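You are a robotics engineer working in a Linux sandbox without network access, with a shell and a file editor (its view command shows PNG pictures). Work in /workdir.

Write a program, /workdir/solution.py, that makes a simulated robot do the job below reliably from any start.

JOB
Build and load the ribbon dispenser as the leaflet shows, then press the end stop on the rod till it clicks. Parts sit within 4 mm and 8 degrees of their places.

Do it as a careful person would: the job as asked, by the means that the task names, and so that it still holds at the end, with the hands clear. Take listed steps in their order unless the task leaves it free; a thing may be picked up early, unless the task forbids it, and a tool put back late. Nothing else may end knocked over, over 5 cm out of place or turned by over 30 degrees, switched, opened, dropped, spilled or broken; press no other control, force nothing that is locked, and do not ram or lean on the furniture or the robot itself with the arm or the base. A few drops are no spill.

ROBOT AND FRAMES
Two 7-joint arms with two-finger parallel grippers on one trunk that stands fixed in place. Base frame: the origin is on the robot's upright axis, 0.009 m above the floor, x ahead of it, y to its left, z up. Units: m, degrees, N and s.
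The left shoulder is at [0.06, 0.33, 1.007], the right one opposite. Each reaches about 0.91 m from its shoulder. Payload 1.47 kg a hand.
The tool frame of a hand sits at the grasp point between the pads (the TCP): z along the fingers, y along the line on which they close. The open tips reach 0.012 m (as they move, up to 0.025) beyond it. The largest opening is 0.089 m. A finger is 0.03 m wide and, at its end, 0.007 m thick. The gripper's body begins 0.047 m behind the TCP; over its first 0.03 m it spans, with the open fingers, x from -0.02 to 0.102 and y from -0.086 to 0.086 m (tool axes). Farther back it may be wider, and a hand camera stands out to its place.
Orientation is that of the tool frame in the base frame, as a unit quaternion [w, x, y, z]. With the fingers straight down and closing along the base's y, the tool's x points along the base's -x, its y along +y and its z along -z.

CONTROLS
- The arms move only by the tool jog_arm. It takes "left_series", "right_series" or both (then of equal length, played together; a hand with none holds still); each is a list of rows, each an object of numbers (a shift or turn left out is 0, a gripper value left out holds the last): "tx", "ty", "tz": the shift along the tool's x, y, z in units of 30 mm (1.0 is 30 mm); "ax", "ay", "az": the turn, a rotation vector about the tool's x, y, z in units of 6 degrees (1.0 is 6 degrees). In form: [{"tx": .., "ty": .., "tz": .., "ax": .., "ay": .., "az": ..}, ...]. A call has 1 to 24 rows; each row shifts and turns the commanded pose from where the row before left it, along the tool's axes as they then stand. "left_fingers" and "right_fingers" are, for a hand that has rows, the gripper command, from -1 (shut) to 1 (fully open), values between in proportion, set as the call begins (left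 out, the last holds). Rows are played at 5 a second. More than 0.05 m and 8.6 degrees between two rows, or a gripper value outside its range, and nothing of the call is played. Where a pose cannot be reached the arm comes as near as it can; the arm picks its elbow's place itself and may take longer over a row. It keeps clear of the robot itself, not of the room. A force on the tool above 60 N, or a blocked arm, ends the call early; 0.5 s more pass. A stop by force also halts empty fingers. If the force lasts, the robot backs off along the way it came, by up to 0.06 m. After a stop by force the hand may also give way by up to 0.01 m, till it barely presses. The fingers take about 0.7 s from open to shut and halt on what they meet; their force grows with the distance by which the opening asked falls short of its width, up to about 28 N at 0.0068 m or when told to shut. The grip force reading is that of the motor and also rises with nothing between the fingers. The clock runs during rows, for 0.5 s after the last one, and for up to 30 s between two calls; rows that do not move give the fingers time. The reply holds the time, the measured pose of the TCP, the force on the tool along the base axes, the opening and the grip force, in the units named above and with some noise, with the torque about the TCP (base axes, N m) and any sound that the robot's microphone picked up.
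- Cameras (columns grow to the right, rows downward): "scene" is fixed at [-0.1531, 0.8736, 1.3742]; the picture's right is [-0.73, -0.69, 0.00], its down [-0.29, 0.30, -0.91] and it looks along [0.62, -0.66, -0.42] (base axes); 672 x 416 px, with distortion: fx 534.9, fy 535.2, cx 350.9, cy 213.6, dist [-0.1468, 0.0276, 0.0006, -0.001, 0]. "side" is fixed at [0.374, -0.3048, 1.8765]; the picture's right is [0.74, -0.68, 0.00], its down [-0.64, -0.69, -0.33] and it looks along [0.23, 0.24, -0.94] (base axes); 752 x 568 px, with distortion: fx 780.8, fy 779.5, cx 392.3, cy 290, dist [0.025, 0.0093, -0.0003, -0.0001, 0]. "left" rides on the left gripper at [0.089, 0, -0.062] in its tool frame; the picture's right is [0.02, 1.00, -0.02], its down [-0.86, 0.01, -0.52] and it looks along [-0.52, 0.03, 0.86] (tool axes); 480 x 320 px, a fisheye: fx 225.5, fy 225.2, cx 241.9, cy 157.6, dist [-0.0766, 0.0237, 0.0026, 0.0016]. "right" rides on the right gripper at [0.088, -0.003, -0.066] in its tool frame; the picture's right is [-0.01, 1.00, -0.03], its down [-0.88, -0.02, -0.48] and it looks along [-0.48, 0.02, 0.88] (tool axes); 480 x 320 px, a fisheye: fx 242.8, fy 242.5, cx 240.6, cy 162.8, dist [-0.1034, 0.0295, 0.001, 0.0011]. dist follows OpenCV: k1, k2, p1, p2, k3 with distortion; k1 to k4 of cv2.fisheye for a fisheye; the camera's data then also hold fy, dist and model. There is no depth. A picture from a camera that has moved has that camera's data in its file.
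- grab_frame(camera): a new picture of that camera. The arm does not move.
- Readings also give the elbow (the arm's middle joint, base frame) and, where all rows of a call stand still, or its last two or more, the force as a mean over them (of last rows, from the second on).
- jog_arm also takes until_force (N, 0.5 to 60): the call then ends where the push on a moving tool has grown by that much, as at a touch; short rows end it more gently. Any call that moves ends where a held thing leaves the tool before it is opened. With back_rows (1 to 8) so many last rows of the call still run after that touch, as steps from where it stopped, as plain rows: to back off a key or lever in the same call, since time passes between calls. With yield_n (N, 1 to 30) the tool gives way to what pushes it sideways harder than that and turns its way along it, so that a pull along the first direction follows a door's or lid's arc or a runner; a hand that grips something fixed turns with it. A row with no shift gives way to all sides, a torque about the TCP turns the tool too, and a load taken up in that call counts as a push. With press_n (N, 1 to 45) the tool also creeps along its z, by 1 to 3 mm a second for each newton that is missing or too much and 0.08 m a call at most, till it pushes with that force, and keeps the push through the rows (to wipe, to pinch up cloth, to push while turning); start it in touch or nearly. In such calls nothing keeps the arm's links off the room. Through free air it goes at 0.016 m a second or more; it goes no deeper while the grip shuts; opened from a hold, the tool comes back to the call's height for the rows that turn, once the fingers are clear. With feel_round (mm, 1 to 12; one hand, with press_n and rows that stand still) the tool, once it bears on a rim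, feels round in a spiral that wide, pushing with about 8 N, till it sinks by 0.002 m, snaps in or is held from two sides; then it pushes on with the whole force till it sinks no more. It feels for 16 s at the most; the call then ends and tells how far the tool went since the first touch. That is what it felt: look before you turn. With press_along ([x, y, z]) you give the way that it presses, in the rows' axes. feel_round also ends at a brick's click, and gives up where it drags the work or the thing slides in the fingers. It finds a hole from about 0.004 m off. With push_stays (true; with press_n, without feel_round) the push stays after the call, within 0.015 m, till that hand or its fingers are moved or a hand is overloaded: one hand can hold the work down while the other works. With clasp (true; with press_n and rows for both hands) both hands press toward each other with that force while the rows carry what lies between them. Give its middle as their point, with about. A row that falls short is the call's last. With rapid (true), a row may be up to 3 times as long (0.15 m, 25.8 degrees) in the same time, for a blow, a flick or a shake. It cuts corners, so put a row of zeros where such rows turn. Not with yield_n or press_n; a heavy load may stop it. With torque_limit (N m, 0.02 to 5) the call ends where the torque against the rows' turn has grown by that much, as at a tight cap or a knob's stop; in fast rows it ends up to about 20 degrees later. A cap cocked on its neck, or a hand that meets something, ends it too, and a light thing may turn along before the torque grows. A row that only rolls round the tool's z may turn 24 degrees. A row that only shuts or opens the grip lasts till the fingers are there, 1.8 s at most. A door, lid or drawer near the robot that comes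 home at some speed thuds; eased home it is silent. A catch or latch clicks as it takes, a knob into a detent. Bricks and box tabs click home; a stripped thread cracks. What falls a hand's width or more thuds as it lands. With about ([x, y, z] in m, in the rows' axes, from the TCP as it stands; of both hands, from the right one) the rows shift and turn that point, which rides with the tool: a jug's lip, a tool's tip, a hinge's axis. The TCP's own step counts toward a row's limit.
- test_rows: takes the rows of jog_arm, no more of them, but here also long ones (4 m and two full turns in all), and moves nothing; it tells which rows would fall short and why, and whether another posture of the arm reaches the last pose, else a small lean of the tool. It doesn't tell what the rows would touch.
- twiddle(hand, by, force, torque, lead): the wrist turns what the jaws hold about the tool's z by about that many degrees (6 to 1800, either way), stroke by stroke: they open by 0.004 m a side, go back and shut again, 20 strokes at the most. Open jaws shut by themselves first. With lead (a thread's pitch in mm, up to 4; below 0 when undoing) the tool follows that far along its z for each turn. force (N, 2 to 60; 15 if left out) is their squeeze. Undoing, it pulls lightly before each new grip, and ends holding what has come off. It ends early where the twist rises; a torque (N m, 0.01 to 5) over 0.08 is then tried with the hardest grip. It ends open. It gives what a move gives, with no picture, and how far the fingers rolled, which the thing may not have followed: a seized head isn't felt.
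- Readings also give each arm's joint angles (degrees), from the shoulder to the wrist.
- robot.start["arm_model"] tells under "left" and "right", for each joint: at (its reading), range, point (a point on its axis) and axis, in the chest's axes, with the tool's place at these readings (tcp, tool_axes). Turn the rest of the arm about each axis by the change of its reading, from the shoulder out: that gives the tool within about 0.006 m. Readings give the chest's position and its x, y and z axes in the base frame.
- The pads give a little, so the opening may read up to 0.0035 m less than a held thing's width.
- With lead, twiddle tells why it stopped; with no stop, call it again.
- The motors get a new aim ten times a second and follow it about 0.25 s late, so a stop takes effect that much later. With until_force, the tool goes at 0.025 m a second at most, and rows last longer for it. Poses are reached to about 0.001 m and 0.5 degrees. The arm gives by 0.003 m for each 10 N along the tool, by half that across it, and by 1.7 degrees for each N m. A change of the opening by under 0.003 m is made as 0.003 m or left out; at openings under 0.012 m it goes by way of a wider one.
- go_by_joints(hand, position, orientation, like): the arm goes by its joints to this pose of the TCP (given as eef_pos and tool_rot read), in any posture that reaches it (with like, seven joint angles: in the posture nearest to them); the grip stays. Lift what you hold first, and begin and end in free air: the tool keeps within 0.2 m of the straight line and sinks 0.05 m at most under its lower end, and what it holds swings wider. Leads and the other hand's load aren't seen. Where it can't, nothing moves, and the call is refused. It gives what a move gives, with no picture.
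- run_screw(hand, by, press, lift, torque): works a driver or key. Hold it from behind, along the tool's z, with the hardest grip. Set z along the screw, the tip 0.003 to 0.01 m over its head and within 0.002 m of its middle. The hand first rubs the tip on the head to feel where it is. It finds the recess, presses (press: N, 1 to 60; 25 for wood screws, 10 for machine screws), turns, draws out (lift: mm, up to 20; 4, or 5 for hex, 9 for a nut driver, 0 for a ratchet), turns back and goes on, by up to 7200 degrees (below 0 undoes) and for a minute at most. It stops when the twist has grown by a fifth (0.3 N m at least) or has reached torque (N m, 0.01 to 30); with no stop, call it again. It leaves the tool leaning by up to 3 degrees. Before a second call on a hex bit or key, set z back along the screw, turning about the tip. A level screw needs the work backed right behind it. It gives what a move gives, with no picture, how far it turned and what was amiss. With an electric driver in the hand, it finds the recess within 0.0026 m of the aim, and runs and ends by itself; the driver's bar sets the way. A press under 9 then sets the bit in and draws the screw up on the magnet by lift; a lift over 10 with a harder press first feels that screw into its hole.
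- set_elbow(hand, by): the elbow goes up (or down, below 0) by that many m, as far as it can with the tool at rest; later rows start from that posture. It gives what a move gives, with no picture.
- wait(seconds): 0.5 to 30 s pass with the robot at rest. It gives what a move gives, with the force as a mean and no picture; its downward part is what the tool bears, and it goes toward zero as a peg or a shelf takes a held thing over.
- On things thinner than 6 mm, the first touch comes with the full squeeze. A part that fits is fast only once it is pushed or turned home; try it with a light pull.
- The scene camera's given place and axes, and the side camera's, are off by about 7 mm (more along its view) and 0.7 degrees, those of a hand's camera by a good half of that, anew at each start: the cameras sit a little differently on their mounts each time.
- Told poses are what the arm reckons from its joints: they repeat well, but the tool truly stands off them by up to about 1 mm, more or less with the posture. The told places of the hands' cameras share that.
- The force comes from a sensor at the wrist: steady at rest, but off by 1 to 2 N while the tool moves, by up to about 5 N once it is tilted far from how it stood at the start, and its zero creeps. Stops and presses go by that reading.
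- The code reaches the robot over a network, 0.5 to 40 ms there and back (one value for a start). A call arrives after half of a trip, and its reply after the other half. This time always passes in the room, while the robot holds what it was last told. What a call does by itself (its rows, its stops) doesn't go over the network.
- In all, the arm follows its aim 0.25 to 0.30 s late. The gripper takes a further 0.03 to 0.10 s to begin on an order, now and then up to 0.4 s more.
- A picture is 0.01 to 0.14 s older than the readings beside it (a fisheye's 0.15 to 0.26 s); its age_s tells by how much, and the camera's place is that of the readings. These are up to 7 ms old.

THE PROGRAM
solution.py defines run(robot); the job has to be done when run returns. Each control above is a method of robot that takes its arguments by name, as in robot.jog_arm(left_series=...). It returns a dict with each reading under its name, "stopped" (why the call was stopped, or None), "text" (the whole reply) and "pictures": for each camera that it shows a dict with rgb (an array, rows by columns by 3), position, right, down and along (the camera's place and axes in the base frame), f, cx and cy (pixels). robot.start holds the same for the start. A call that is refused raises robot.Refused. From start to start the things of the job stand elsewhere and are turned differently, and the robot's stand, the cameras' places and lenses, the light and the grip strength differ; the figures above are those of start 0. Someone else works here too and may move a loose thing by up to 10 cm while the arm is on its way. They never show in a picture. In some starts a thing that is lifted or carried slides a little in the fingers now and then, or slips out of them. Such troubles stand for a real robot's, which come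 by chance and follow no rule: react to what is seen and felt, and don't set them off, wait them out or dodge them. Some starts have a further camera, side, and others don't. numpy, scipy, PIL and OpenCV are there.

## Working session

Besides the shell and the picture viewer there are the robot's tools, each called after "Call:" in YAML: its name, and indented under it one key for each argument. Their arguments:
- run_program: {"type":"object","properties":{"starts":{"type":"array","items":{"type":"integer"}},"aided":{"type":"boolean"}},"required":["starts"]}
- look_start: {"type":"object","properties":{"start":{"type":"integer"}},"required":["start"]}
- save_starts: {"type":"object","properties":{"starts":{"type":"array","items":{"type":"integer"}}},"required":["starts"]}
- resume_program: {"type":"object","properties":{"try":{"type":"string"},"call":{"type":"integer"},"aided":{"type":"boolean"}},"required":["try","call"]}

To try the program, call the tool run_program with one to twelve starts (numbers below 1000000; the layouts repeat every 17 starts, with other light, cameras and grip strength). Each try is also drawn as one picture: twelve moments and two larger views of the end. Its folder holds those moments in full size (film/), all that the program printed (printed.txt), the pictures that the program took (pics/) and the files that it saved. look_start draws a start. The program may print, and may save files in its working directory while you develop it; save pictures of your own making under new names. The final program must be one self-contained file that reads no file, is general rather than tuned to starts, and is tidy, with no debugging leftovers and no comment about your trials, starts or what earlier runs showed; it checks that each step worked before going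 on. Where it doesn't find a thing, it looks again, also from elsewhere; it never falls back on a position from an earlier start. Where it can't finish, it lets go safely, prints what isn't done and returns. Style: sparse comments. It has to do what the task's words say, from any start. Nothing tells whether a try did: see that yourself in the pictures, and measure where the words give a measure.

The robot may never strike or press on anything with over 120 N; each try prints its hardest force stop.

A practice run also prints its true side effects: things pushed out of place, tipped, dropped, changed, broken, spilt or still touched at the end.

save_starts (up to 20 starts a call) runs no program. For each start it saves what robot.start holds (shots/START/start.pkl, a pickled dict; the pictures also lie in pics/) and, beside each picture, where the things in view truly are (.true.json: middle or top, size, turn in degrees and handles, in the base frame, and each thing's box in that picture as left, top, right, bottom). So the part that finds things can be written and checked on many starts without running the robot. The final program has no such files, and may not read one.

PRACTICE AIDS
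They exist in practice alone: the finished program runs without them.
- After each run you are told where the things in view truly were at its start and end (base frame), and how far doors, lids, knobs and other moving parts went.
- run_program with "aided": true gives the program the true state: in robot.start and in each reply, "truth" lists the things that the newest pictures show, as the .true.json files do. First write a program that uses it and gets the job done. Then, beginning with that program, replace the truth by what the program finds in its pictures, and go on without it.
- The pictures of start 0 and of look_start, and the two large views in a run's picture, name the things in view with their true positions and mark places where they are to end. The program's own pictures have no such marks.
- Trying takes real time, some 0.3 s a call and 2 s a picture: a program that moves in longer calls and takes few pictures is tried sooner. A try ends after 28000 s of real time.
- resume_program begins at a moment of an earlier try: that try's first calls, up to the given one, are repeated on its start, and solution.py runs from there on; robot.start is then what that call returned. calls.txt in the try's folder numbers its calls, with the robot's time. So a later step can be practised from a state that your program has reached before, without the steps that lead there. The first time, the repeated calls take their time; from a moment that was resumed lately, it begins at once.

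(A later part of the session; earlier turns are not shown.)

```bash
cd /workdir && cat src/60_arm.py src/70_plan.py
```

```text
# ---------------------------------------------------------------- arms

OPEN = 89.0
UPPER_ARM, FOREARM, WRIST = np.array([(53.0, 0, 293), (-78, 0, 342.5), (-76, 0, 247)])
LENS = shift(89, 0, -63) @ turn('y', -30) @ turn('z', 90)
HAND_BALLS = np.array([(0, 0, 0, 28), (0, 0, -45, 45), (85, 0, -78, 38), (10, 35, -95, 48), (10, -35, -95, 48),
                       (0, 0, -160, 55), (0, 0, -240, 62)], float)


def hand(yaw, tilt=0.0, roll=0.0):
    """Fingers down and the camera on the side of `yaw`, toward which the fingers tilt."""
    return turn('z', yaw) @ turn('x', roll) @ turn('y', -tilt) @ turn('x', 180)


def turns(axis, angles):
    return Rotation.from_rotvec(np.outer(angles, np.eye(3)['xyz'.index(axis)])).as_matrix()


class Link:
    """The robot's controls and its latest readings."""

    def __init__(self, robot):
        self.robot, self.reply, self.sounds, self.page = robot, robot.start, [], None
        self.arms = self.left, self.right = Arm(self, 'left', 1), Arm(self, 'right', -1)
        self.left.other, self.right.other = self.right, self.left

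    def call(self, control, **arguments):
        try:
            self.reply = getattr(self.robot, control)(**arguments)
        except self.robot.Refused as refusal:
            raise Trouble(f'{control} was refused: {refusal}') from refusal
        if self.reply.get('heard'):
            self.sounds.append(str(self.reply['heard']))
        return self.reply['stopped']

    def off_page(self, points):
        """How far points are from the leaflet."""
        if self.page is None:
            return np.full(len(points), np.inf)
        x, y, z = apply(inv(self.page), points).T
        return np.max([abs(x) - 270, y - 330, z], axis=0)

    def follow(self, paths, opening=None, **options):
        """Lead hands along lists of poses; returns why they stopped early, if they did."""
        for start in range(0, len(next(iter(paths.values()))), 24):
            legs = {arm: [arm.aim, *path[start:start + 24]] for arm, path in paths.items()}
            for arm, leg in legs.items():
                rows = [six_of(inv(a) @ b) / (30, 30, 30, 6, 6, 6) for a, b in zip(leg, leg[1:])]
                options[arm.name + '_series'] = [dict(zip('tx ty tz ax ay az'.split(), row.tolist())) for row in rows]
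                if opening is not None:
                    options[arm.name + '_fingers'] = float(np.clip(2 * opening / OPEN - 1, -1, 1))
            stopped = self.call('jog_arm', **options)
            for arm, leg in legs.items():
                arm.aim = arm.halted_at(leg[0], leg[-1]) if stopped else leg[-1]
            if stopped:
                return stopped
        return None


class Arm:
    def __init__(self, link, name, side):
        self.link, self.name, self.side = link, name, side
        self.shoulder = np.array([60.0, 330 * side, 1007])
        self.home = shift(500, 470 * side, 980) @ hand(0, 30)
        self.camera, self.aim = Camera(), self.pose
        self.other = self.held = self.hold = self.width = None

    def read(self, key):
        return np.asarray(self.link.reply[f'{self.name}_{key}'], float)

    @property
    def pose(self):
        return frame(self.read('eef_pos') * 1000, Rotation.from_quat(np.roll(self.read('tool_rot'), -1)).as_matrix())

    @property
    def opening(self):
        return float(self.read('gripper_width')) * 1000

    def split(self, pose):
        """The hand's yaw, unwrapped about the way the arm points, and what remains of its turn."""
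        axes = pose[:3, :3] * (1, -1, -1)
        ahead = heading(apply(pose, (0, 0, -150)) - self.shoulder)
        yaw = ahead + wrap(heading((axes[0, 0] + axes[1, 1], axes[1, 0] - axes[0, 1])) - ahead)
        return yaw, six_of(turn('z', -yaw) @ frame(axes=axes))

    def solve(self, pose):
        """Joint angles with the elbow up, their strain, and the places of wrist and elbow; or None."""
        q7 = np.radians(span(165, 3.0))
        palm = pose[:3, :3] @ turns('z', -q7 - np.pi)
        wrist = pose[:3, 3] - palm @ WRIST - self.shoulder
        upper, fore = norm(UPPER_ARM), norm(FOREARM)
        stretch = ((wrist ** 2).sum(1) - upper ** 2 - fore ** 2) / (2 * upper * fore)
        if stretch.min() > 0.97:
            return None
        q4 = np.arccos(np.clip(stretch, -1, 1)) + np.arctan2(*UPPER_ARM[::2]) - np.arctan2(*FOREARM[::2])
        bent, seen = turns('y', -q4) @ UPPER_ARM + FOREARM, np.einsum('nji,nj->ni', palm, wrist)
        sine = -seen[:, 1] / bent[:, 0]
        q5 = np.arcsin(np.clip(sine, -1, 1))
        q6 = np.arctan2(np.cos(q5) * bent[:, 0], bent[:, 2]) - np.arctan2(seen[:, 0], seen[:, 2])
        top = palm @ turns('y', -q6) @ turns('z', -q5) @ turns('y', -q4)
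        q1, q3 = np.arctan2(top[:, 1, 2], top[:, 0, 2]), np.arctan2(top[:, 2, 1], -top[:, 2, 0])
        joints = wrap(np.degrees(np.c_[q1, np.arccos(top[:, 2, 2].clip(-1, 1)), q3, q4, q5, q6, q7]))
        joints[:, ::2] *= -self.side
        flipped = abs(joints[:, 2]) > 100
        joints[flipped, :3] = wrap(joints[flipped, :3] * (1, -1, 1) + (180, 0, 180))
        strain = top[:, 2, 1] ** 2 + 0.3 * q5 ** 2 + 5 * np.maximum(stretch - 0.6, 0) ** 2
        strain[(stretch > 0.97) | (abs(sine) > 0.97) | (joints[:, 5] < -85) | (abs(joints[:, 1]) > 90)] = np.inf
        k = np.argmin(strain)
        if np.isinf(strain[k]):
            return None
        return joints[k], strain[k], self.shoulder + wrist[k], self.shoulder + top[k] @ UPPER_ARM

    def strain(self, *poses):
        total = 0.0
        for pose in poses:
            solution = self.solve(pose)
            if solution is None or (self.link.off_page(apply(pose, HAND_BALLS[:, :3])) < HAND_BALLS[:, 3]).any():
                return np.inf
            total += solution[1]
        return total

    def balls(self, pose):
        balls = np.c_[apply(pose, HAND_BALLS[:, :3]), HAND_BALLS[:, 3]]
        solution = self.solve(pose)
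        return balls if solution is None else np.r_[balls, np.c_[np.linspace(*solution[2:], 5), np.full(5, 70)]]

    def gap(self, pose, other_pose):
        mine, theirs = self.balls(pose)[:, None], self.other.balls(other_pose)
        return (norm(mine[..., :3] - theirs[:, :3], axis=2) - mine[..., 3] - theirs[:, 3]).min()

    def path(self, start, goal, step=40.0, pivot=(0, 0, 0)):
        """Poses that take the hand's point `pivot` straight to its goal."""
        (yaw0, lean0), (yaw1, lean1) = self.split(start), self.split(goal)
        a, b = apply(start, pivot), apply(goal, pivot)
        angle = abs(yaw1 - yaw0) + norm(lean1 - lean0)
        count = 1 + int(max((norm(b - a) + np.radians(angle) * norm(pivot)) / step, angle / 8))
        return [frame(a + (b - a) * t) @ turn('z', yaw0 + (yaw1 - yaw0) * t) @ motion(lean0 + (lean1 - lean0) * t)
                @ turn('x', 180) @ frame(np.negative(pivot)) for t in np.arange(1, count + 1) / count]

    def halted_at(self, start, goal):
        way = unit(goal[:3, 3] - start[:3, 3])
        on_line = frame(start[:3, 3] + way * (way @ (self.pose - start)[:3, 3]), goal)
        return on_line if self.is_at(on_line) else self.pose

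    def is_at(self, pose, within=3.0):
        error = six_of(inv(pose) @ self.pose)
        return norm(error[:3]) < within and norm(error[3:]) < within / 2

    def move(self, goal, step=40.0, pivot=(0, 0, 0), rest=0, **options):
        return self.link.follow({self: self.path(self.aim, goal, step, pivot) + [goal] * rest}, **options)

    def settle(self, goal):
        """Move through free air and take out what the joints' friction leaves over."""
        self.move(goal, 20, rest=1)
        for _ in range(2):
            if norm((self.pose - goal)[:3, 3]) > 0.5 and self.is_at(goal):
                self.move(frame(0.8 * (goal - self.pose)[:3, 3]) @ self.aim, rest=1)

    def swing(self, goal):
        """Go by the joints into an easy posture, or in a straight line where that is refused."""
        solution, quaternion = self.solve(goal), np.roll(Rotation.from_matrix(goal[:3, :3]).as_quat(), 1)
        posture = {'like': solution[0].tolist()} if solution else {}
        try:
            self.link.call('go_by_joints', hand=self.name, position=(goal[:3, 3] / 1000).tolist(),
                           orientation=quaternion.tolist(), **posture)
        except Trouble:
            log('swing refused', self.name, goal[:3, 3])  #D
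            self.move(goal)
        self.aim = goal if self.is_at(goal) else self.pose

    def raised(self, pose, height):
        """The pose at that height or above, drawn in toward the shoulder as far as the reach demands."""
        pose = shift(z=max(0.0, height - pose[2, 3])) @ pose
        inward = unit((self.shoulder - pose[:3, 3]) * (1, 1, 0))
        return next((frame(inward * k) @ pose for k in range(0, 100, 15) if self.solve(frame(inward * k) @ pose)), pose)

    def fingers(self, opening, rest=3):
        self.link.follow({self: [self.aim] * rest}, opening)
        return self.opening

    def snap(self):
        self.link.call('wait', seconds=0.6)
        picture = self.link.robot.grab_frame(camera=self.name)['pictures'][self.name]
        return Shot(picture, self.camera, [Body(gripper_shape(round(arm.opening)), arm.pose) for arm in self.link.arms])

    def viewpoint(self, target, bearing, slant, distance, floor, other_poses=()):
        """A pose from which the camera looks toward `bearing`, `slant` off the vertical, at the target."""
        choices = []
        for swerve, lean, back in itertools.product(span(60, 15), span(30, 10), (0, 30, 60, 100)):
            way = hand(bearing + swerve, slant + lean)[:3, 2]
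            right, down, along = (way @ STANCES[:, :3, :3] @ LENS[:3, :3]).T
            origins = target - way * (distance + back) - STANCES[:, :3, :3] @ LENS[:3, 3]
            cost = ((swerve / 30) ** 2 + (lean / 14) ** 2 + back / 40 + (right / 0.5) ** 2 + ((down + 0.1) / 0.25) ** 2
                    + (wrap(STANCE_ANGLES[:, 0] - heading(target - self.shoulder)) / 110) ** 2
                    + (STANCE_ANGLES[:, 2] / 45) ** 2)
            fit = np.flatnonzero((along > 0.8) & (abs(down + 0.12) < 0.3) & (origins[:, 2] > floor))
            choices += [(cost[k], origins[k], k) for k in fit[np.argsort(cost[fit])[:40]]]
        best, least = None, np.inf
        for cost, origin, k in sorted(choices, key=lambda choice: choice[0]):
            if cost + 0.2 > least:
                break
            pose = frame(origin, STANCES[k])
            cost += self.strain(pose)
            if cost < least and all(self.gap(pose, other) > 25 for other in other_poses):
                best, least = pose, cost
        return best


STANCE_ANGLES = grid(span(135, 15), np.arange(0, 81, 10), span(30, 15))
STANCES = np.array([hand(*angles) for angles in STANCE_ANGLES])


# ---------------------------------------------------------------- choosing grips and places

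Grip = collections.namedtuple('Grip', 'cost pose width opening')
Plan = collections.namedtuple('Plan', 'cost arm grip pick goal')
NO_PLAN = Plan(np.inf, None, None, None, None)
LIFT = 70.0


def grip_at(cost, tip, attitude, width, margin):
    """A grip in the part's axes, given by the place of the fingers' ends."""
    return Grip(cost, frame(tip, attitude) @ shift(z=-tip_reach(width)), width, min(width + margin, OPEN))


def fitting_grips(part):
    """Grips with which a part can be brought to its place."""
    size, grips = part.scale, []
    for way, tilt in itertools.product((1, -1), range(0, 51, 10)):
        lean = np.radians(tilt)
        if part.shape is BASE:
            grips += [grip_at((x / 35) ** 2 + (tilt / 50) ** 2, (x, 0, 10 + tilt / 8), hand(90 - 90 * way, tilt), 71 * size, 30)
                      for x in span(40, 20) if tilt < 50]
        elif part.shape is DIVIDER:
            grips.append(grip_at((tilt / 50 - 0.5) ** 2, (0, way * tilt / 8, -3), hand(90 * way, tilt), 5.8, 7))
        elif part.shape is REEL:
            corner = tilt / 3 - 15, REEL_RADIUS * size - 15 - tilt / 20
            tip = 0, way * (corner[0] + 15 * np.cos(lean)), corner[1] + 15 * np.sin(lean)
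            grips.append(grip_at((tilt / 60) ** 2, tip, hand(90 * way, tilt), 17.5 * size, 13))
        elif tilt < 40:
            along = KNOB_START * size + 16.5 if part.shape is ROD else -6
            grips.append(grip_at((tilt / 40) ** 2, (along, 0, -6 if part.shape is ROD else -4),
                                 hand(90 - 90 * way, tilt), 21 * size, 12))
    return grips


def has_fallen(part):
    return part.shape is not BASE and abs(part.axis[2]) > 0.6


def moving_grips(part):
    """Grips with which a part can be stood upright somewhere else."""
    size = part.scale
    if not has_fallen(part):
        ends = [grip_at(0, (0, 0, -5), hand(90 * way), 22 * size, 14) for way in (1, -1)]
        return fitting_grips(part) + (ends if part.shape is STOP else [])
    up = np.sign(part.axis[2])
    width, depth, height = {DIVIDER: (58.6, -3, -9), REEL: (51.6, 1, 0), STOP: (21, 3, 7)}[part.shape]
    return [grip_at(abs(tilt - 70) / 10, (-up * depth, 0, height), hand(90 + 90 * up, tilt), width * size, 16)
            for tilt in (65, 70, 75)]


def likenesses(part):
    """Turns that leave the part looking the same."""
    spins = [turn('x', angle) for angle in (range(0, 360, 10) if part.shape in (REEL, ROD, STOP) else [0])]
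    return spins + ([turn('z', 180) @ spin for spin in spins] if part.shape in (DIVIDER, REEL) else [])


def cheapest(options, price):
    """The least of cost + price(item) over (cost, item) pairs, pricing as few as possible."""
    least, best = np.inf, None
    for cost, item in sorted(options, key=lambda option: option[0]):
        if cost >= least:
            break
        cost += price(item)
        if cost < least:
            least, best = cost, item
    return least, best


class Planner:
    def __init__(self, link, scene):
        self.link, self.scene = link, scene

    def pick_price(self, arm, pose, part, opening):
        strain = arm.strain(pose, shift(z=LIFT) @ pose) / 2
        if np.isinf(strain):
            return strain
        points = apply(pose, gripper_shape(round(opening)).edges[:, :3])
        points = points[points[:, 2] < self.scene.table + 75]
        gap = self.scene.clearance(np.vstack([points + UP * rise for rise in (0, 15, 30)]), part)
        return strain + max(0.0, 3 - min(gap, points[:, 2].min() - self.scene.table + 2)) ** 2 / 8

    def best_pick(self, arm, part, grip):
        """The jaws straighten a part that they meet a little askew, which can gain reach or room."""
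        options = []
        askew = grid(span(8, 8), span(12, 4)) if part.shape in (REEL, DIVIDER) and not has_fallen(part) else [(0, 0)]
        for likeness in likenesses(part)[:36 if part.shape in (REEL, ROD, STOP) else 1]:
            pose = part.pose @ likeness @ grip.pose
            if pose[2, 2] < -0.6 and pose[2, 0] > -0.45 and abs(pose[2, 1]) < 0.4:
                tip = apply(pose, (0, 0, 18))
                options += [((yaw / 8) ** 2 + (roll / 7) ** 2 + 4 * pose[2, 1] ** 2 + 1 + pose[2, 2],
                             frame(tip, turn('z', yaw) @ pose @ turn('x', roll)) @ shift(z=-18)) for yaw, roll in askew]
        return cheapest(options, lambda pose: self.pick_price(arm, pose, part, grip.opening))

    def best_goal(self, arm, part, grip, goals):
        options = []
        for (cost, goal), likeness in itertools.product(goals, likenesses(part)):
            pose = goal @ likeness @ grip.pose
            if abs(pose[2, 0] - grip.pose[2, 0]) < 0.05 and pose[2, 2] < 0 and abs(pose[2, 1]) < 0.4:
                options.append((cost + 4 * pose[2, 1] ** 2, goal @ likeness))
        run_up = shift(230 if part.shape is ROD else 0)
        return cheapest(options, lambda goal: arm.strain(goal @ grip.pose, shift(z=LIFT) @ goal @ run_up @ grip.pose) / 2)

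    def plan(self, part, goals, grips, arms=None):
        best = NO_PLAN
        for arm, grip in itertools.product(arms or self.link.arms, sorted(grips, key=lambda grip: grip.cost)):
            if grip.cost < best.cost:
                cost, goal = self.best_goal(arm, part, grip, goals)
                if grip.cost + cost < best.cost:
                    more, pick = self.best_pick(arm, part, grip)
                    best = min(best, Plan(grip.cost + cost + more, arm, grip, pick, goal), key=lambda plan: plan.cost)
        return best

    def work_strain(self, base_pose):
        """How awkward the assembly is with the base at this pose."""
        (left, right), seat = self.link.arms, functools.partial(self.scene.seat, base_pose=base_pose)
        tasks = [(arm, seat(along), [hand(90, tilt) for tilt in (15, 40)])
                 for arm, along in ((right, -62), (left, 78), (right, 140), (left, -140))]
        tasks += [(arm, seat(-arm.side * 120), [turn('x', -20) @ hand(90 - 90 * arm.side, tilt) for tilt in (0, 30)])
                  for arm in (left, right)]
        return sum(min(arm.strain(shift(z=60) @ place @ attitude) for attitude in attitudes)
                   for arm, place, attitudes in tasks)

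    def base_places(self):
        """Free places for the base, label to the front, that both arms work at with ease."""
        scene, places = self.scene, []
        rim = grid(span(100, 20), (-36, 0, 36), [3]) * scene.scale
        for x, y, yaw in grid(np.arange(480, 740, 20), scene.base.centre[1] + span(200, 20), span(45, 15)):
            pose = shift(x, y, scene.table) @ turn('z', yaw - 90)
            points = apply(pose, rim)
            room = scene.room(points).min()
            if room > 15 and (gap := scene.clearance(points, scene.base)) > 8:
                cost = 20 / room + 8 / min(gap, 40) + norm((pose - scene.base.pose)[:3, 3]) / 500 + (yaw / 90) ** 2
                places.append((cost + self.work_strain(pose), pose))
        return sorted((place for place in places if np.isfinite(place[0])), key=lambda place: place[0])

    def free_spots(self, part):
        """Spots on the table that suit both arms, the best first."""
        scene = self.scene
        spots = grid(np.arange(450, 760, 10), span(450, 10), [scene.table + 3])
        gap = np.min([body.distance(spots) for body in scene.bodies if body is not part], 0)
        room = np.minimum(scene.room(spots), np.minimum(gap, scene.base.distance(spots) - 20))
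        reach = np.max([norm((spots - arm.shoulder)[:, :2], axis=1) for arm in self.link.arms], 0)
        return spots[np.argsort(np.maximum(reach, 650) + np.maximum(55 - room, 0) ** 2 / 6 - room / 10)]

    def relay(self, part, goal, arms=None):
        """A plan that stands the part on the table so that it can then be fitted."""
        height = -part.shape.corners[:, 2].min() * part.scale
        stages = []
        for yaw in range(0, 360, 45):
            stage = frame(self.free_spots(part)[0] + UP * (height - 3), turn('z', yaw))
            stages.append((self.plan(part.at(stage), [(0, goal)], fitting_grips(part), arms).cost, stage))
        return self.plan(part, stages, moving_grips(part))
```

```bash
cd /workdir && cat src/80_hands.py src/90_job.py dev/rec.py
```

```text
# ---------------------------------------------------------------- looking and handling

GOOD = 0.45
TRACK = {BASE: (5, 5, 0.7, 0, 0, 3), DIVIDER: (2, 2, 0.5, 0.5, 0.5, 3), REEL: (3, 3, 0.7, 0, 1, 6),
         ROD: (3, 2, 0.7, 0, 0.3, 1), STOP: (4, 6, 0.7, 0, 1, 10)}
SLIP = {DIVIDER: (0.3, 5, 5, 10, 0.3, 0.3), REEL: (0.5, 5, 5, 0, 1, 1), ROD: (3, 2, 5, 0, 3, 1), STOP: (4, 2, 3, 0, 5, 2)}


class Hands:
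    """Moves the arms about the scene, keeps the scene up to date, and takes and sets down parts."""

    def __init__(self, link):
        self.link, self.scene, self.planner = link, None, None

    def travel(self, arm, goal, opening=OPEN):
        """Take an empty hand to a pose, over the top of everything."""
        table = self.scene.table
        near = norm((goal - arm.aim)[:3, 3]) < 130 and norm(six_of(inv(goal) @ arm.aim)[3:]) < 20
        start, end = (arm.raised(pose, table + (100 if near else 160)) for pose in (arm.aim, goal))
        self.make_room(arm, [*arm.path(start, end, 100), goal])
        if start[2, 3] > arm.aim[2, 3]:
            arm.move(shift(z=min(LIFT, (start - arm.aim)[2, 3])) @ arm.aim)
        if near:
            arm.move(end, opening=opening)
        else:
            if not arm.is_at(start):
                arm.move(start)
            arm.swing(end)
        arm.move(goal, opening=opening)
        self.confirm(arm, goal)

    def confirm(self, arm, goal):
        for _ in range(2):
            if not arm.is_at(goal):
                log('  off goal', arm.name, six_of(inv(goal) @ arm.pose), self.link.reply['stopped'])  #D
                arm.aim = arm.pose
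                arm.move(goal)
        if not arm.is_at(goal):
            arm.aim = arm.pose
            raise Trouble(f'the {arm.name} hand did not get to its pose')

    def make_room(self, arm, poses):
        other = arm.other
        if other.held is None and not other.is_at(other.home) and min(arm.gap(pose, other.aim) for pose in poses) < 15:
            other.move(other.raised(other.aim, self.scene.table + 160))
            other.swing(other.home)

    def look(self, arm, target, bearing, slant, distance, later=()):
        """A list with a picture of the target, empty if no such view can be had."""
        pose = arm.viewpoint(target, bearing, slant, distance, self.scene.table + 100,
                             [arm.other.aim, *later] if arm.other.held else later)
        if pose is None:
            log('  no view', arm.name, target)  #D
            return []
        if not arm.is_at(pose):
            with contextlib.suppress(Trouble):
                self.travel(arm, pose)
        return [arm.snap()]

    def nearest_arm(self, point):
        return min((arm for arm in self.link.arms if arm.held is None), key=lambda arm: norm(point - arm.shoulder))

    def look_round(self, point, distance=230):
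        arm = self.nearest_arm(point)
        ahead = heading(point - arm.shoulder)
        return sum((self.look(arm, point, ahead + bearing, slant, distance) for bearing, slant in ((-65, 28), (0, 15), (65, 28))), [])

    def track(self, body, shots):
        """Update a body that is about where it was; False if it is not there."""
        match = fit(body, TRACK[body.shape] if not has_fallen(body) else (0.7, 3, 3, 4, 1, 1), shots, self.scene.bodies)
        log('  track', body.name, round(match.rating, 2), match.centre - body.centre, 'true err', true_err(match))  #D
        if match.rating < GOOD:
            return False
        self.update(body, match.pose)
        return True

    def update(self, body, pose):
        if body is self.scene.base:
            for part in self.scene.fitted:
                part.pose = pose @ inv(body.pose) @ part.pose
        body.pose = pose

    def find_again(self, body):
        """Look for a thing around its last place, from farther and farther off, then all over the table."""
        scene = self.scene
        last = np.r_[body.centre[:2], scene.table + 20]
        for around, distance in ((last, 260), (last, 330), (None, None)):
            shots = self.look_round(around, distance) if distance else self.look_over()
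            matches = scene.search(body.name, Layers(shots, around), lost=body)
            log('  find again', body.name, [(round(m.rating, 2), m.centre, has_fallen(m)) for m in matches])  #D
            if matches and matches[0].rating > 0.8 * GOOD:
                shots = self.look_round(np.r_[matches[0].centre[:2], last[2]], 210)
                matches = scene.search(body.name, Layers(shots, matches[0].centre), lost=body)
            if matches and matches[0].rating > GOOD:
                flip = body is scene.base and matches[0].axis @ body.axis < 0
                self.update(body, matches[0].pose @ turn('z', 180 * flip))
                log('  found', round(matches[0].rating, 2), body.centre, true_err(body))  #D
                return
        raise Trouble(f'the {body.name} was not found')

    def look_over(self):
        """Pictures of the whole table, taken from high above it."""
        shots = []
        for arm in sorted(self.link.arms, key=lambda arm: -abs(arm.aim[1, 3])):
            if self.scene:
                arm.move(arm.raised(arm.aim, self.scene.table + 160))
            arm.swing(arm.home)
        for arm in self.link.arms:
            for x, y, bearing, slant, distance in ((680, 0, -50, 25, 370), (660, 150, 40, 15, 350), (730, 230, 0, 40, 430),
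                                                   (660, 330, -60, 15, 350), (660, 480, 40, 15, 350)):
                pose = arm.viewpoint(np.array([x, y * arm.side, 720]), bearing * arm.side, slant, distance, 930)
                if pose is not None:
                    arm.swing(pose)
                    shots.append(arm.snap())
            arm.swing(arm.home)
        return shots

    def take(self, part, make_plan):
        """Look at the part from just above, grip it and lift it; returns the plan followed."""
        for _ in range(4):
            plan, planned = make_plan(), part.pose
            if plan is NO_PLAN:
                raise Trouble(f'no way was found to take the {part.name}')
            arm, grip = plan.arm, plan.grip
            log(' take', part.name, arm.name, round(plan.cost, 2), 'yaw, lean', round(arm.split(plan.pick)[0]), arm.split(plan.pick)[1][3:5])  #D
            self.travel(arm, arm.raised(plan.pick, self.scene.table + (150 if part.shape in (BASE, ROD) else 115)))
            if not self.track(part, [arm.snap()]):
                self.find_again(part)
            elif norm((part.pose - planned)[:3, 3]) < 4:
                break
        else:
            raise Trouble(f'the {part.name} was not seen clearly')
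        pick = part.pose @ inv(planned) @ plan.pick
        top = part.outer(part.shape.corners)[:, 2].max()
        rise = min(LIFT, top + 12 - apply(pick, [(-15, 0, 25), (15, 0, 25)])[:, 2].min())
        arm.move(shift(z=LIFT) @ pick, opening=grip.opening, rest=3)
        arm.settle(shift(z=rise) @ pick)
        stopped = arm.move(shift(z=-rise) @ arm.aim, 10, until_force=5)
        log('  down', six_of(inv(pick) @ arm.pose), bool(stopped))  #D
        if stopped and (arm.pose - pick)[2, 3] > 4:
            raise Trouble(f'the fingers met something beside the {part.name}')
        arm.fingers(0, rest=4)
        hold, found = inv(grip.pose), inv(arm.pose) @ part.pose
        hold[(0, 2), 3] = found[(0, 2), 3]
        arm.held, arm.hold, arm.width = part, hold, grip.width
        log('  gripped', round(arm.opening, 1), round(grip.width, 1))  #D
        self.check_grip(arm)
        self.check_grip(arm, arm.move(shift(z=25) @ arm.aim, 10))
        return plan

    def check_grip(self, arm, stopped=None):
        arm.held.pose = arm.pose @ arm.hold
        if abs(arm.opening - arm.width) > 3:
            log('  LOST', arm.held.name, arm.opening, arm.held.centre, stopped, self.link.sounds)  #D
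            raise Trouble(f'the {arm.held.name} is not in the fingers')
        if stopped:
            raise Trouble(f'the hand was stopped: {stopped}')

    def carry(self, arm, goal, above):
        """Bring the held part over its goal, no higher than what lies on the way demands."""
        part, scene, pivot = arm.held, self.scene, arm.hold[:3, 3]
        end, skin = goal @ inv(arm.hold), apply(arm.hold, part.shape.skin * part.scale)
        for height, first in itertools.product((30, 45, 68, 80, 100), (0, 0.5, 1)):
            a, b = (shift(z=max(least, scene.table + height - apply(pose, skin)[:, 2].min())) @ pose
                    for pose, least in ((arm.aim, 0), (end, above)))
            drawn = frame((apply(b, pivot) - apply(a, pivot)) * first) @ a
            way = arm.path(a, drawn, 25) + arm.path(drawn, b, 25, pivot)
            points = np.vstack([apply(pose, skin) for pose in way])
            if scene.clearance(points, part) > 9 and self.link.off_page(points).min() > 12:
                break
        self.make_room(arm, [*way[::2], end])
        self.check_grip(arm, self.link.follow({arm: arm.path(arm.aim, a, 20) + way}))
        self.confirm(arm, b)
        self.check_grip(arm)

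    def guide(self, arm, pose, step=10.0, **options):
        """Move the held part to a pose; True if a force stopped it."""
        stopped = arm.move(pose @ inv(arm.hold), step, arm.hold[:3, 3], **options)
        self.check_grip(arm)
        return bool(stopped)

    def release(self, arm, margin=8.0):
        if arm.held:
            arm.held.pose, arm.held = arm.pose @ arm.hold, None
        arm.fingers(arm.opening + margin)
        arm.move(shift(z=45) @ arm.aim, 15)

    def set_down(self, arm, goal):
        part = arm.held
        self.carry(arm, goal, 20)
        self.guide(arm, shift(z=15) @ goal)
        self.guide(arm, shift(z=-4) @ goal, 2, until_force=3)
        log('  set down', part.centre - goal[:3, 3])  #D
        self.release(arm, 14)
        part.pose = goal
        self.check(arm, part)

    def check(self, arm, part):
        """Look at a part that was just let go."""
        self.travel(arm, arm.raised(arm.aim, self.scene.table + 140))
        shots = [arm.snap()]
        if part is not self.scene.base and self.scene.base.distance(part.centre[None])[0] < 30:
            self.track(self.scene.base, shots)
        if not self.track(part, shots):
            self.find_again(part)

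    def watch(self, arm, shots):
        """Measure the base, and the part in the fingers, in the same pictures."""
        scene, part, base = self.scene, arm.held, self.scene.base
        self.check_grip(arm)
        if not self.track(base, shots):
            self.find_again(base)
            return False
        match = fit(part, SLIP[part.shape], shots, scene.bodies)
        if match.rating < GOOD + 0.1:
            turned = [arm.pose @ shift(x, 0, 18 + z) @ turn('y', angle) @ shift(z=-18) @ arm.hold
                      for x, z, angle in grid(span(7, 7), (0, 7), span(30, 15 if part.shape is not ROD else 5))]
            others = [body for body in scene.bodies if body is not part]
            match = best_of([match] + [fit(part.at(pose), SLIP[part.shape], shots, others) for pose in turned])
        before, part.pose = base.pose, match.pose
        play = {shot.play: np.repeat((0.5, 0.05) if shot.camera is arm.camera else (1.2, 0.15), 3) for shot in shots}
        adjust({base: TRACK[BASE], part: SLIP[part.shape], **play}, shots, scene.bodies)
        after, base.pose = base.pose, before
        self.update(base, after)
        log('  watch', round(match.rating, 2), 'in hand', six_of(inv(arm.pose @ arm.hold) @ part.pose), 'base', true_err(base), 'part', true_err(part))  #D
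        arm.hold = inv(arm.pose) @ part.pose
        return True


# ---------------------------------------------------------------- the job

class Job(Hands):
    def __init__(self, robot):
        super().__init__(Link(robot))
        self.order, self.shots = [], []

    def survey(self):
        link, cameras = self.link, [arm.camera for arm in self.link.arms]
        shots = self.look_over()
        self.scene = scene = Scene(calibrate(shots, cameras), shots)
        if len(scene.leaflet) < 12:
            raise Trouble('the leaflet was not found')
        link.page = leaflet_frame(scene.leaflet, scene.table)
        close = {}
        for tray in scene.trays:
            arm = self.nearest_arm(tray.centre) if not close else arm.other
            for bearing, slant in ((-60, 28), (0, 10), (60, 28)):
                close[tray] = close.get(tray, []) + self.look(arm, tray.centre + UP * 20, heading(tray.centre - arm.shoulder) + bearing, slant, 240)
            for along, bearing in ((30, 15), (130, -15)):
                shots += self.look(arm, apply(link.page, (along, 120, 0)), bearing, 50, 270)
        shots += sum(close.values(), [])
        self.scene = scene = Scene(calibrate(shots, cameras), shots)
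        self.planner, link.page = Planner(link, scene), leaflet_frame(scene.leaflet, scene.table)
        scene.learn_colours(shots)
        self.order, sure = read_order(link.page, shots)
        log('order', self.order, sure, 'table', round(scene.table, 1), 'scale', round(scene.scale, 3), true_err(scene.base))  #D
        if not sure:
            raise Trouble('the leaflet could not be read')
        self.count_parts([Layers(close[tray], tray.centre) for tray in scene.trays], shots)

    def count_parts(self, trays, shots):
        scene, everywhere = self.scene, Layers(shots)
        for name in (*HUES, 'divider', 'rod', 'stop'):
            count = 5 if name == 'divider' else 1
            for layers in (trays[name not in HUES], everywhere):
                missing = count - len(scene.named(name))
                if missing:
                    scene.parts += [match for match in scene.search(name, layers, count)[:missing] if match.rating > GOOD]
            log(' ', name, [(round(p.rating, 2), true_err(p)) for p in scene.named(name)])  #D
            if len(scene.named(name)) < count:
                raise Trouble(f'a part was not found: {name}')

    def find_label(self):
        """Turn the base's frame so that the label is on its front."""
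        scene, base = self.scene, self.scene.base
        views = [(side, arm) for side in (-1, 1) for arm in self.link.arms]
        for side, arm in sorted(views, key=lambda view: view[0] * base.pose[:3, 1] @ unit(base.centre - view[1].shoulder)):
            shots = self.look(arm, base.outer((0, side * 35, 20)), heading(-side * base.pose[:3, 1]), 50, 220)
            if shots and not self.track(base, shots):
                self.find_again(base)
                continue
            darker = label_contrast(base, side, shots, scene.parts + scene.trays)
            log('  label', side, arm.name, darker)  #D
            if darker is not None and abs(darker - 0.11) > 0.04:
                if (darker > 0.11) == (side > 0):
                    base.pose = base.pose @ turn('z', 180)
                return
        raise Trouble('the label on the base was not seen')

    def place_base(self):
        base, planner = self.scene.base, self.planner

        def make_plan():
            places = planner.base_places()[:12]
            log('  place', [(round(c, 2), p[:2, 3], round(heading(p[:3, 0]))) for c, p in places[:2]])  #D
            plan = planner.plan(base, places, fitting_grips(base))
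            if plan is NO_PLAN and places:
                swing = wrap(heading(places[0][1][:3, 0]) - heading(base.axis))
                stages = [(cost, pose @ turn('z', -swing / 2)) for cost, pose in places]
                plan = planner.plan(base, stages, fitting_grips(base))
            return plan

        self.find_label()
        for _ in range(3):
            places = planner.base_places()
            if not places:
                raise Trouble('no place was found for the base')
            if base.axis[1] < 0 and planner.work_strain(base.pose) < planner.work_strain(places[0][1]) + 1:
                return
            plan = self.take(base, make_plan)
            self.set_down(plan.arm, plan.goal)
            self.find_label()
        raise Trouble('the base did not get to its place')

    def fetch(self, part, along, arms=None):
        """Get a part into a hand that can fit it, by way of the table where need be."""
        planner, scene = self.planner, self.scene

        def make_plan():
            goal = scene.seat(along)
            plan = NO_PLAN if has_fallen(part) else planner.plan(part, [(0, goal)], fitting_grips(part), arms)
            return planner.relay(part, goal, arms) if plan is NO_PLAN else plan

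        for _ in range(3):
            plan = self.take(part, make_plan)
            if norm((plan.goal - scene.seat(along))[:3, 3]) < 1:
                return plan.arm, inv(scene.seat(along)) @ plan.goal
            self.set_down(plan.arm, plan.goal)
        raise Trouble(f'the {part.name} could not be brought within reach')

    def offset(self, part, along):
        return apply(inv(self.scene.seat(along)), part.centre)

    def is_seated(self, part, along, within):
        offset, straight = self.offset(part, along), abs(part.axis @ self.scene.base.axis) > 0.993
        log('  seated?', part.name, offset, straight)  #D
        return straight and (abs(offset) < within).all()

    def fit_divider(self, along):
        scene = self.scene
        loose = [part for part in scene.named('divider') if part not in scene.fitted]
        part = min(loose, key=lambda part: norm(part.centre - scene.base.centre))
        if not self.is_seated(part, along, 2.5):
            arm, likeness = self.fetch(part, along)
            for sweep in (1.8, -2.5, 3, -3.5, 2):
                seat = scene.seat(along)
                self.carry(arm, seat @ likeness, 35)
                bearing = heading(scene.base.axis * -arm.side) - 25 * arm.side
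                shots = [arm.snap()] + self.look(arm.other, apply(seat, (0, 0, 20)), bearing, 55, 240,
                                                 [seat @ likeness @ inv(arm.hold)])
                if self.watch(arm, shots) and self.slot_in(arm, along, likeness, sweep):
                    break
            else:
                raise Trouble('the divider did not go into its slot')
            self.release(arm)
            self.check(arm, part)
            if not self.is_seated(part, along, 2.5):
                raise Trouble('the divider is not in its slot')
        scene.fitted.append(part)

    def slot_in(self, arm, along, likeness, sweep):
        """Lean the divider, draw its lower edge over the slot till it catches, right it and push it home."""
        seat, foot = self.scene.seat(along), DIVIDER_FOOT * self.scene.scale

        def pose(x, height, lean):
            return seat @ shift(x, 0, foot + height) @ turn('y', lean) @ shift(z=-foot) @ likeness

        def height():
            return apply(inv(seat), arm.held.outer((0, 0, DIVIDER_FOOT)))[2] - foot

        lean = 10 * np.sign(sweep)
        self.guide(arm, pose(0, max(height(), 30), 0))
        self.guide(arm, pose(-sweep, 24, lean))
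        self.guide(arm, pose(-sweep, 11, lean), 2, until_force=3)
        touch = height()
        self.guide(arm, pose(0.8 * sweep, touch - 2, lean), 1.5)
        self.guide(arm, pose(0.8 * sweep, touch - 3.5, 0), 1.5)
        self.guide(arm, pose(0.8 * sweep, -4, 0), 3, until_force=8)
        log('  slot', round(touch, 1), round(height(), 1), arm.read('contact_force'))  #D
        if height() < 2.5:
            return True
        self.guide(arm, pose(0, 35, 0))
        return False

    def load_reel(self, colour, along):
        scene, part = self.scene, self.scene.named(colour)[0]
        if not self.is_seated(part, along, 4):
            arm, likeness = self.fetch(part, along)
            for _ in range(3):
                self.carry(arm, scene.seat(along) @ likeness, 45)
                if not self.watch(arm, [arm.snap()]):
                    continue
                seat = scene.seat(along) @ likeness
                arm.settle(shift(z=max(45, self.offset(part, along)[2])) @ seat @ inv(arm.hold))
                self.guide(arm, shift(z=10) @ seat, until_force=4) or self.guide(arm, seat, 2, until_force=3)
                log('  lowered', self.offset(part, along), arm.read('contact_force'))  #D
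                if self.offset(part, along)[2] < 10:
                    break
                self.guide(arm, shift(z=50) @ seat)
            else:
                raise Trouble(f'the {colour} reel did not go into its bay')
            arm.move(shift(z=1) @ arm.aim)
            self.release(arm, 5)
            part.pose = seat
            self.check(arm, part)
            if not self.is_seated(part, along, 4):
                raise Trouble(f'the {colour} reel is not in its bay')
        scene.fitted.append(part)

    def let_go(self):
        """Put down what the hands hold and raise them."""
        for arm in self.link.arms:
            part = arm.held
            if part and abs(arm.opening - arm.width) < 3:
                arm.move(shift(z=-120) @ arm.aim, until_force=3)
            if self.scene and arm.aim[2, 3] < self.scene.table + 100 or part:
                self.release(arm)
            if part:
                self.find_again(part)

    def steps(self):
        yield 'finding the parts and reading the leaflet', self.survey
        yield 'setting the base', self.place_base
        for slot in (2, 1, 0, -1, -2):
            yield 'fitting the dividers', functools.partial(self.fit_divider, slot * PITCH)
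        for bay, colour in enumerate(self.order):
            yield 'loading the reels', functools.partial(self.load_reel, colour, (bay - 2.5) * PITCH)

    def run(self):
        for title, step in self.steps():
            for tries_left in reversed(range(4)):
                try:
                    log('==', title)  #D
                    step()
                    break
                except Trouble as trouble:
                    log('TROUBLE', trouble)  #D
                    with contextlib.suppress(Trouble):
                        self.let_go()
                    if not tries_left:
                        print(f'Not done: {title} and what follows, as {trouble}.')
                        return


def run(robot):
    Job(robot).run()
import pickle, time, traceback
np.set_printoptions(precision=1, suppress=True, linewidth=250, legacy='1.25')
_log = open('log.txt', 'w'); REC = None
def log(*a):
    print(REC.n if REC else '', *a, file=_log, flush=True)
    if REC and a[0] in ('==', ' take'): REC.tag = str(a[1])[:12]
def true_err(b):
    key = {'base': 'dispenser base', 'rod': 'dispenser rod', 'stop': 'end stop', 'divider': 'divider'}.get(b.name, b.name + ' ribbon reel')
    c = b.outer({'base': (0, 0, 27.9), 'divider': (0, 0, -6.45), 'rod': (2, 0, 0), 'stop': (-1.2, 0, 0)}.get(b.name, (0, 0, 0)))
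    for s in REC.shots[::-1][:25]:
        T = [c - np.array(t['centre']) * 1000 for t in s['truth'] or [] if t['name'] == key]
        if T and (b.name != 'divider' or min(map(norm, T)) < 12): return min(T, key=norm)
class Rec:
    def __init__(s, robot):
        s.robot, s.start, s.Refused, s.shots, s.last, s.tag, s.n = robot, robot.start, robot.Refused, [], robot.start, '', 0
    def __getattr__(s, name):
        def call(**a):
            s.n += 1
            r = getattr(s.robot, name)(**a)
            if name == 'grab_frame':
                d = dict(r['pictures'][a['camera']]); d.update(cam=a['camera'], tag=s.tag, truth=r.get('truth'), call=s.n,
                    read={k: v for k, v in s.last.items() if k not in ('pictures', 'text', 'truth')})
                sc = s.job.scene
                d['belief'] = [(b.name, b.pose, b.scale) for b in sc.bodies] if sc else []
                d['cams'] = {a.name: (a.camera.pose, a.camera.white, a.camera.wood) for a in s.job.link.arms}
                s.shots.append(d)
            else:
                s.last = r
                x = [k for k in r if 'reach' in k or 'approached' in k]
                if r.get('heard'): x.append(r['heard'])
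                if r['stopped'] and 'as much as was asked' not in r['stopped']: x.append(r['stopped'])
                if x: log('  !', name, x)
            return r
        return call
def run(robot):
    global REC
    REC = Rec(robot); t = time.time()
    try:
        REC.job = Job(REC); REC.job.run()
    except Exception:
        log(traceback.format_exc()); print('CRASH')
    finally:
        log('END real', round(time.time() - t), 'cpu', round(time.process_time())); pickle.dump(REC.shots, open('shots.pkl', 'wb'))
```

Call:
run_program:
  starts: [0,13]
  aided: true

```text
start 0: the program ran to its end; ended at 103 s after 82 calls; force stops 0; side effects: none; picture: runs/014_start0/film.png
truly, at the start (base frame, m): dispenser base middle [0.705, 0.038, 0.738], turned -153.0 degrees; green ribbon reel middle [0.593, 0.262, 0.741], turned 32.0 degrees; orange ribbon reel middle [0.652, 0.359, 0.741], turned 26.0 degrees; purple ribbon reel middle [0.565, 0.305, 0.74], turned -72.0 degrees; red ribbon reel middle [0.679, 0.316, 0.742], turned 83.0 degrees; blue ribbon reel middle [0.706, 0.273, 0.742], turned 88.0 degrees; yellow ribbon reel middle [0.62, 0.218, 0.74], turned -41.0 degrees; divider middle [0.771, -0.167, 0.735], turned 80.0 degrees; divider middle [0.758, -0.224, 0.735], turned 87.0 degrees; divider middle [0.761, -0.268, 0.735], turned 95.0 degrees; divider middle [0.748, -0.293, 0.735], turned 80.0 degrees; divider middle [0.731, -0.352, 0.735], turned 79.0 degrees; dispenser rod middle [0.682, -0.238, 0.73], turned -56.0 degrees; end stop middle [0.644, -0.166, 0.727], turned -10.0 degrees; reel tray middle [0.636, 0.289, 0.721], turned -58.0 degrees
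truly, at the end (base frame, m): dispenser base middle [0.705, 0.038, 0.738], turned -153.0 degrees; green ribbon reel middle [0.593, 0.262, 0.741], turned 32.0 degrees; orange ribbon reel middle [0.652, 0.359, 0.741], turned 26.0 degrees; purple ribbon reel middle [0.565, 0.305, 0.74], turned -72.0 degrees; red ribbon reel middle [0.679, 0.316, 0.742], turned 83.0 degrees; blue ribbon reel middle [0.706, 0.273, 0.742], turned 88.0 degrees; yellow ribbon reel middle [0.62, 0.218, 0.74], turned -41.0 degrees; divider middle [0.771, -0.167, 0.735], turned 80.0 degrees; divider middle [0.758, -0.224, 0.735], turned 87.0 degrees; divider middle [0.761, -0.268, 0.735], turned 95.0 degrees; divider middle [0.748, -0.293, 0.735], turned 80.0 degrees; divider middle [0.731, -0.352, 0.735], turned 79.0 degrees; dispenser rod middle [0.682, -0.238, 0.73], turned -56.0 degrees; end stop middle [0.644, -0.166, 0.727], turned -10.0 degrees; dispenser leaflet middle [0.994, -0.024, 0.843], turned -75.0 degrees; divider tray middle [0.696, -0.24, 0.72], turned -100.0 degrees
CRASH

start 13: the program ran to its end; ended at 99 s after 80 calls; force stops 0; side effects: none; picture: runs/014_start13/film.png
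truly, at the start (base frame, m): dispenser base middle [0.7, -0.102, 0.747], turned -116.0 degrees; green ribbon reel middle [0.661, 0.107, 0.752], turned 129.0 degrees; orange ribbon reel middle [0.767, 0.106, 0.75], turned -104.0 degrees; purple ribbon reel middle [0.662, 0.213, 0.75], turned -82.0 degrees; yellow ribbon reel middle [0.768, 0.211, 0.75], turned 109.0 degrees; red ribbon reel middle [0.661, 0.16, 0.752], turned -157.0 degrees; blue ribbon reel middle [0.767, 0.159, 0.751], turned -179.0 degrees; divider middle [0.679, -0.302, 0.745], turned 70.0 degrees; divider middle [0.672, -0.345, 0.745], turned 60.0 degrees; divider middle [0.681, -0.376, 0.745], turned 79.0 degrees; divider middle [0.672, -0.42, 0.745], turned 79.0 degrees; divider middle [0.673, -0.452, 0.745], turned 78.0 degrees; dispenser rod middle [0.606, -0.361, 0.74], turned -175.0 degrees; end stop middle [0.567, -0.284, 0.737], turned 168.0 degrees; reel tray middle [0.714, 0.159, 0.73], turned -91.0 degrees; divider tray middle [0.62, -0.364, 0.729], turned -101.0 degrees
truly, at the end (base frame, m): dispenser base middle [0.7, -0.102, 0.747], turned -116.0 degrees; green ribbon reel middle [0.661, 0.107, 0.752], turned 129.0 degrees; orange ribbon reel middle [0.767, 0.106, 0.75], turned -104.0 degrees; purple ribbon reel middle [0.662, 0.213, 0.75], turned -82.0 degrees; yellow ribbon reel middle [0.768, 0.211, 0.75], turned 109.0 degrees; red ribbon reel middle [0.661, 0.16, 0.752], turned -157.0 degrees; blue ribbon reel middle [0.767, 0.159, 0.751], turned -179.0 degrees; divider middle [0.679, -0.302, 0.745], turned 70.0 degrees; divider middle [0.672, -0.345, 0.745], turned 60.0 degrees; divider middle [0.681, -0.376, 0.745], turned 79.0 degrees; divider middle [0.672,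 -0.42, 0.745], turned 79.0 degrees; divider middle [0.673, -0.452, 0.745], turned 78.0 degrees; dispenser rod middle [0.606, -0.361, 0.74], turned -175.0 degrees; end stop middle [0.567, -0.284, 0.737], turned 168.0 degrees; divider tray middle [0.62, -0.364, 0.729], turned -101.0 degrees; dispenser leaflet middle [0.931, -0.251, 0.852], turned -92.0 degrees
CRASH
```

```bash
cd /workdir && cat runs/014_start0/log.txt; tail -20 runs/014_start13/log.txt; cat dev/lab.py
```

```text
0 == finding the parts and reading the leaflet
9 swing refused left [463.7 230.  940.8]
26 swing refused right [ 463.7 -230.   940.8]
37 swing refused left [558.  363.5 871.5]
82 order ['green', 'orange', 'purple', 'red', 'blue', 'yellow'] True table 710.3 scale 0.965 [-0.6  0.8 -0.8]
82 Traceback (most recent call last):
  File "solution.py", line 1655, in run
    REC.job = Job(REC); REC.job.run()
                        ~~~~~~~~~~~^^
  File "solution.py", line 1604, in run
    step()
    ~~~~^^
  File "solution.py", line 1429, in survey
    self.count_parts([Layers(close[tray], tray.centre) for tray in scene.trays], shots)
                             ~~~~~^^^^^^
KeyError: <<run_path>.Body object at 0x7f0ee10d8980>

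82 END real 84 cpu 18
0 == finding the parts and reading the leaflet
9 swing refused left [463.7 230.  940.8]
26 swing refused right [ 463.7 -230.   940.8]
80 order ['green', 'orange', 'purple', 'yellow', 'red', 'blue'] True table 721.4 scale 0.996 [-1.1 -0.2  2.2]
80 Traceback (most recent call last):
  File "solution.py", line 1655, in run
    REC.job = Job(REC); REC.job.run()
                        ~~~~~~~~~~~^^
  File "solution.py", line 1604, in run
    step()
    ~~~~^^
  File "solution.py", line 1429, in survey
    self.count_parts([Layers(close[tray], tray.centre) for tray in scene.trays], shots)
                             ~~~~~^^^^^^
KeyError: <<run_path>.Body object at 0x7f2032480980>

80 END real 80 cpu 19
import glob,pickle,time,sys
def log(*a): print(*a)
def true_err(b): return None
exec(compile(''.join(open(f).read() for f in sorted(glob.glob('/workdir/src/*.py'))),'/workdir/dev/all.py','exec'))
open('/workdir/dev/all.py','w').write(''.join(open(f).read() for f in sorted(glob.glob('/workdir/src/*.py'))))
np.set_printoptions(precision=2,suppress=True,linewidth=170)
cv2.setNumThreads(1)
def tcp_of(r,h):
    q=r[h+'_tool_rot']; return frame(np.array(r[h+'_eef_pos'])*1000,Rotation.from_quat([*q[1:],q[0]]).as_matrix())
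_g={}
def gshape(w):
    w=round(w)
    if w not in _g: _g[w]=gripper_shape(w)
    return _g[w]
def load(run,idx=None):
    D=pickle.load(open(f'/workdir/runs/{run}/shots.pkl','rb')); cams={h:Camera() for h in('left','right')}; S=[]
    for i,d in enumerate(D):
        if idx is not None and i not in idx: continue
        s=Shot(d,cams[d['cam']],[Body(gshape(d['read'][h+'_gripper_width']*1000),tcp_of(d['read'],h)) for h in cams]); s.d=d; s.i=i; s.tag=d['tag']; S.append(s)
    return S,cams
def truth_bodies(S):
    out=[]
    T=[t for s in S for t in s.d['truth'] or []]; sc=[t['size'][0]/.198 for t in T if t['name']=='dispenser base']; sc=sc[0] if sc else 1
    for t in T:
        b=truth_body(t,sc)
        if b and not any(o.name==b.name and (b.name!='divider' or norm(o.centre-b.centre)<8) for o in out): out.append(b)
    return out
def truth_body(t,sc):
    c=np.array(t['centre'])*1000.; n=t['name']; y=t['yaw']; z0=t['foot_top_z'][0]*1000
    if n=='dispenser base': b=Body(BASE,frame([c[0],c[1],(z0+c[2]-28*sc)/2],turn('z',y)),sc,'base')
    elif n=='divider': b=Body(DIVIDER,frame(c+[0,0,-(DIVIDER_FOOT+DIVIDER_TOP)/2*sc],turn('z',y)),sc,'divider')
    elif 'ribbon' in n: b=Body(REEL,frame(c,turn('z',y)),sc,n.split()[0])
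    elif n=='dispenser rod': b=Body(ROD,frame(c,turn('z',y)),sc,'rod')
    elif n=='end stop': b=Body(STOP,frame(c,turn('z',y)),sc,'stop')
    elif 'tray' in n: b=Body(TRAYS[n!='reel tray'],frame([c[0],c[1],z0],turn('z',y)),sc,n)
    else: return None
    b.t=t; return b
def draw(s,B,k=3,box=None,dots=True,found=False):
    im=cv2.resize(s.rgb[:,:,::-1],None,fx=k,fy=k,interpolation=cv2.INTER_CUBIC); allp=[]
    for b in B:
        p,t=s.outline(b,[o for o in B if o is not b])
        if len(p)==0: continue
        uv=s.project(p); allp.append(uv)
        if dots:
            for u in (uv+.5)*k-.5: cv2.circle(im,(int(round(u[0])),int(round(u[1]))),1,(255,0,0),-1)
    if box:
        c=(np.vstack(allp[:1]).min(0)+np.vstack(allp[:1]).max(0))/2*k if allp else np.array([240,160])*k
        im=cv2.getRectSubPix(im,box,(float(int(c[0]))+.5,float(int(c[1]))+.5))
    cv2.putText(im,f'{getattr(s,"i","")} {getattr(s,"tag","")}',(4,16),0,.5,(0,0,255),1)
    return im
def sheet(ims,n,name='a'):
    ims=list(ims)
    while len(ims)%n: ims.append(ims[0]*0)
    cv2.imwrite(f'/workdir/v/{name}.png',np.vstack([np.hstack(ims[i:i+n]) for i in range(0,len(ims),n)]))
R12=[f'012_start{n}' for n in (20,21,22,23,24,25,26,27,28,29,32,35)]
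R13=['013_start21','013_start26','013_start27']
def survey(run):
    S,cams=load(run,list(range(13))+[15,16,17,21] if run[:3]=='012' else list(range(25)))
    f=f'/tmp/cal_{run}.pkl'
    try: P,cloud=pickle.load(open(f,'rb'))
    except Exception: cloud=calibrate(S,list(cams.values())); P=[c.pose for c in cams.values()]; pickle.dump((P,cloud),open(f,'wb'))
    for c,p in zip(cams.values(),P): c.pose=p
    return S,cams,cloud
def scene_of(run):
    S,cams,cloud=survey(run); f=f'/tmp/sc_{run}.pkl'
    try:
        d=pickle.load(open(f,'rb')); sc=Scene.__new__(Scene); sc.parts=[]; sc.base=Body(BASE,*d[0],'base'); sc.trays=[Body(s,*x) for s,x in zip(TRAYS,d[1:])]; sc.table=sc.base.centre[2]; sc.scale=sc.base.scale; sc.leaflet=sc.find_leaflet(cloud)
    except FileNotFoundError:
        sc=Scene(cloud,[s for s in S if s.tag=='survey']); pickle.dump([(b.pose,b.scale) for b in sc.bodies],open(f,'wb'))
    sc.learn_colours(S); return S,cams,sc
```

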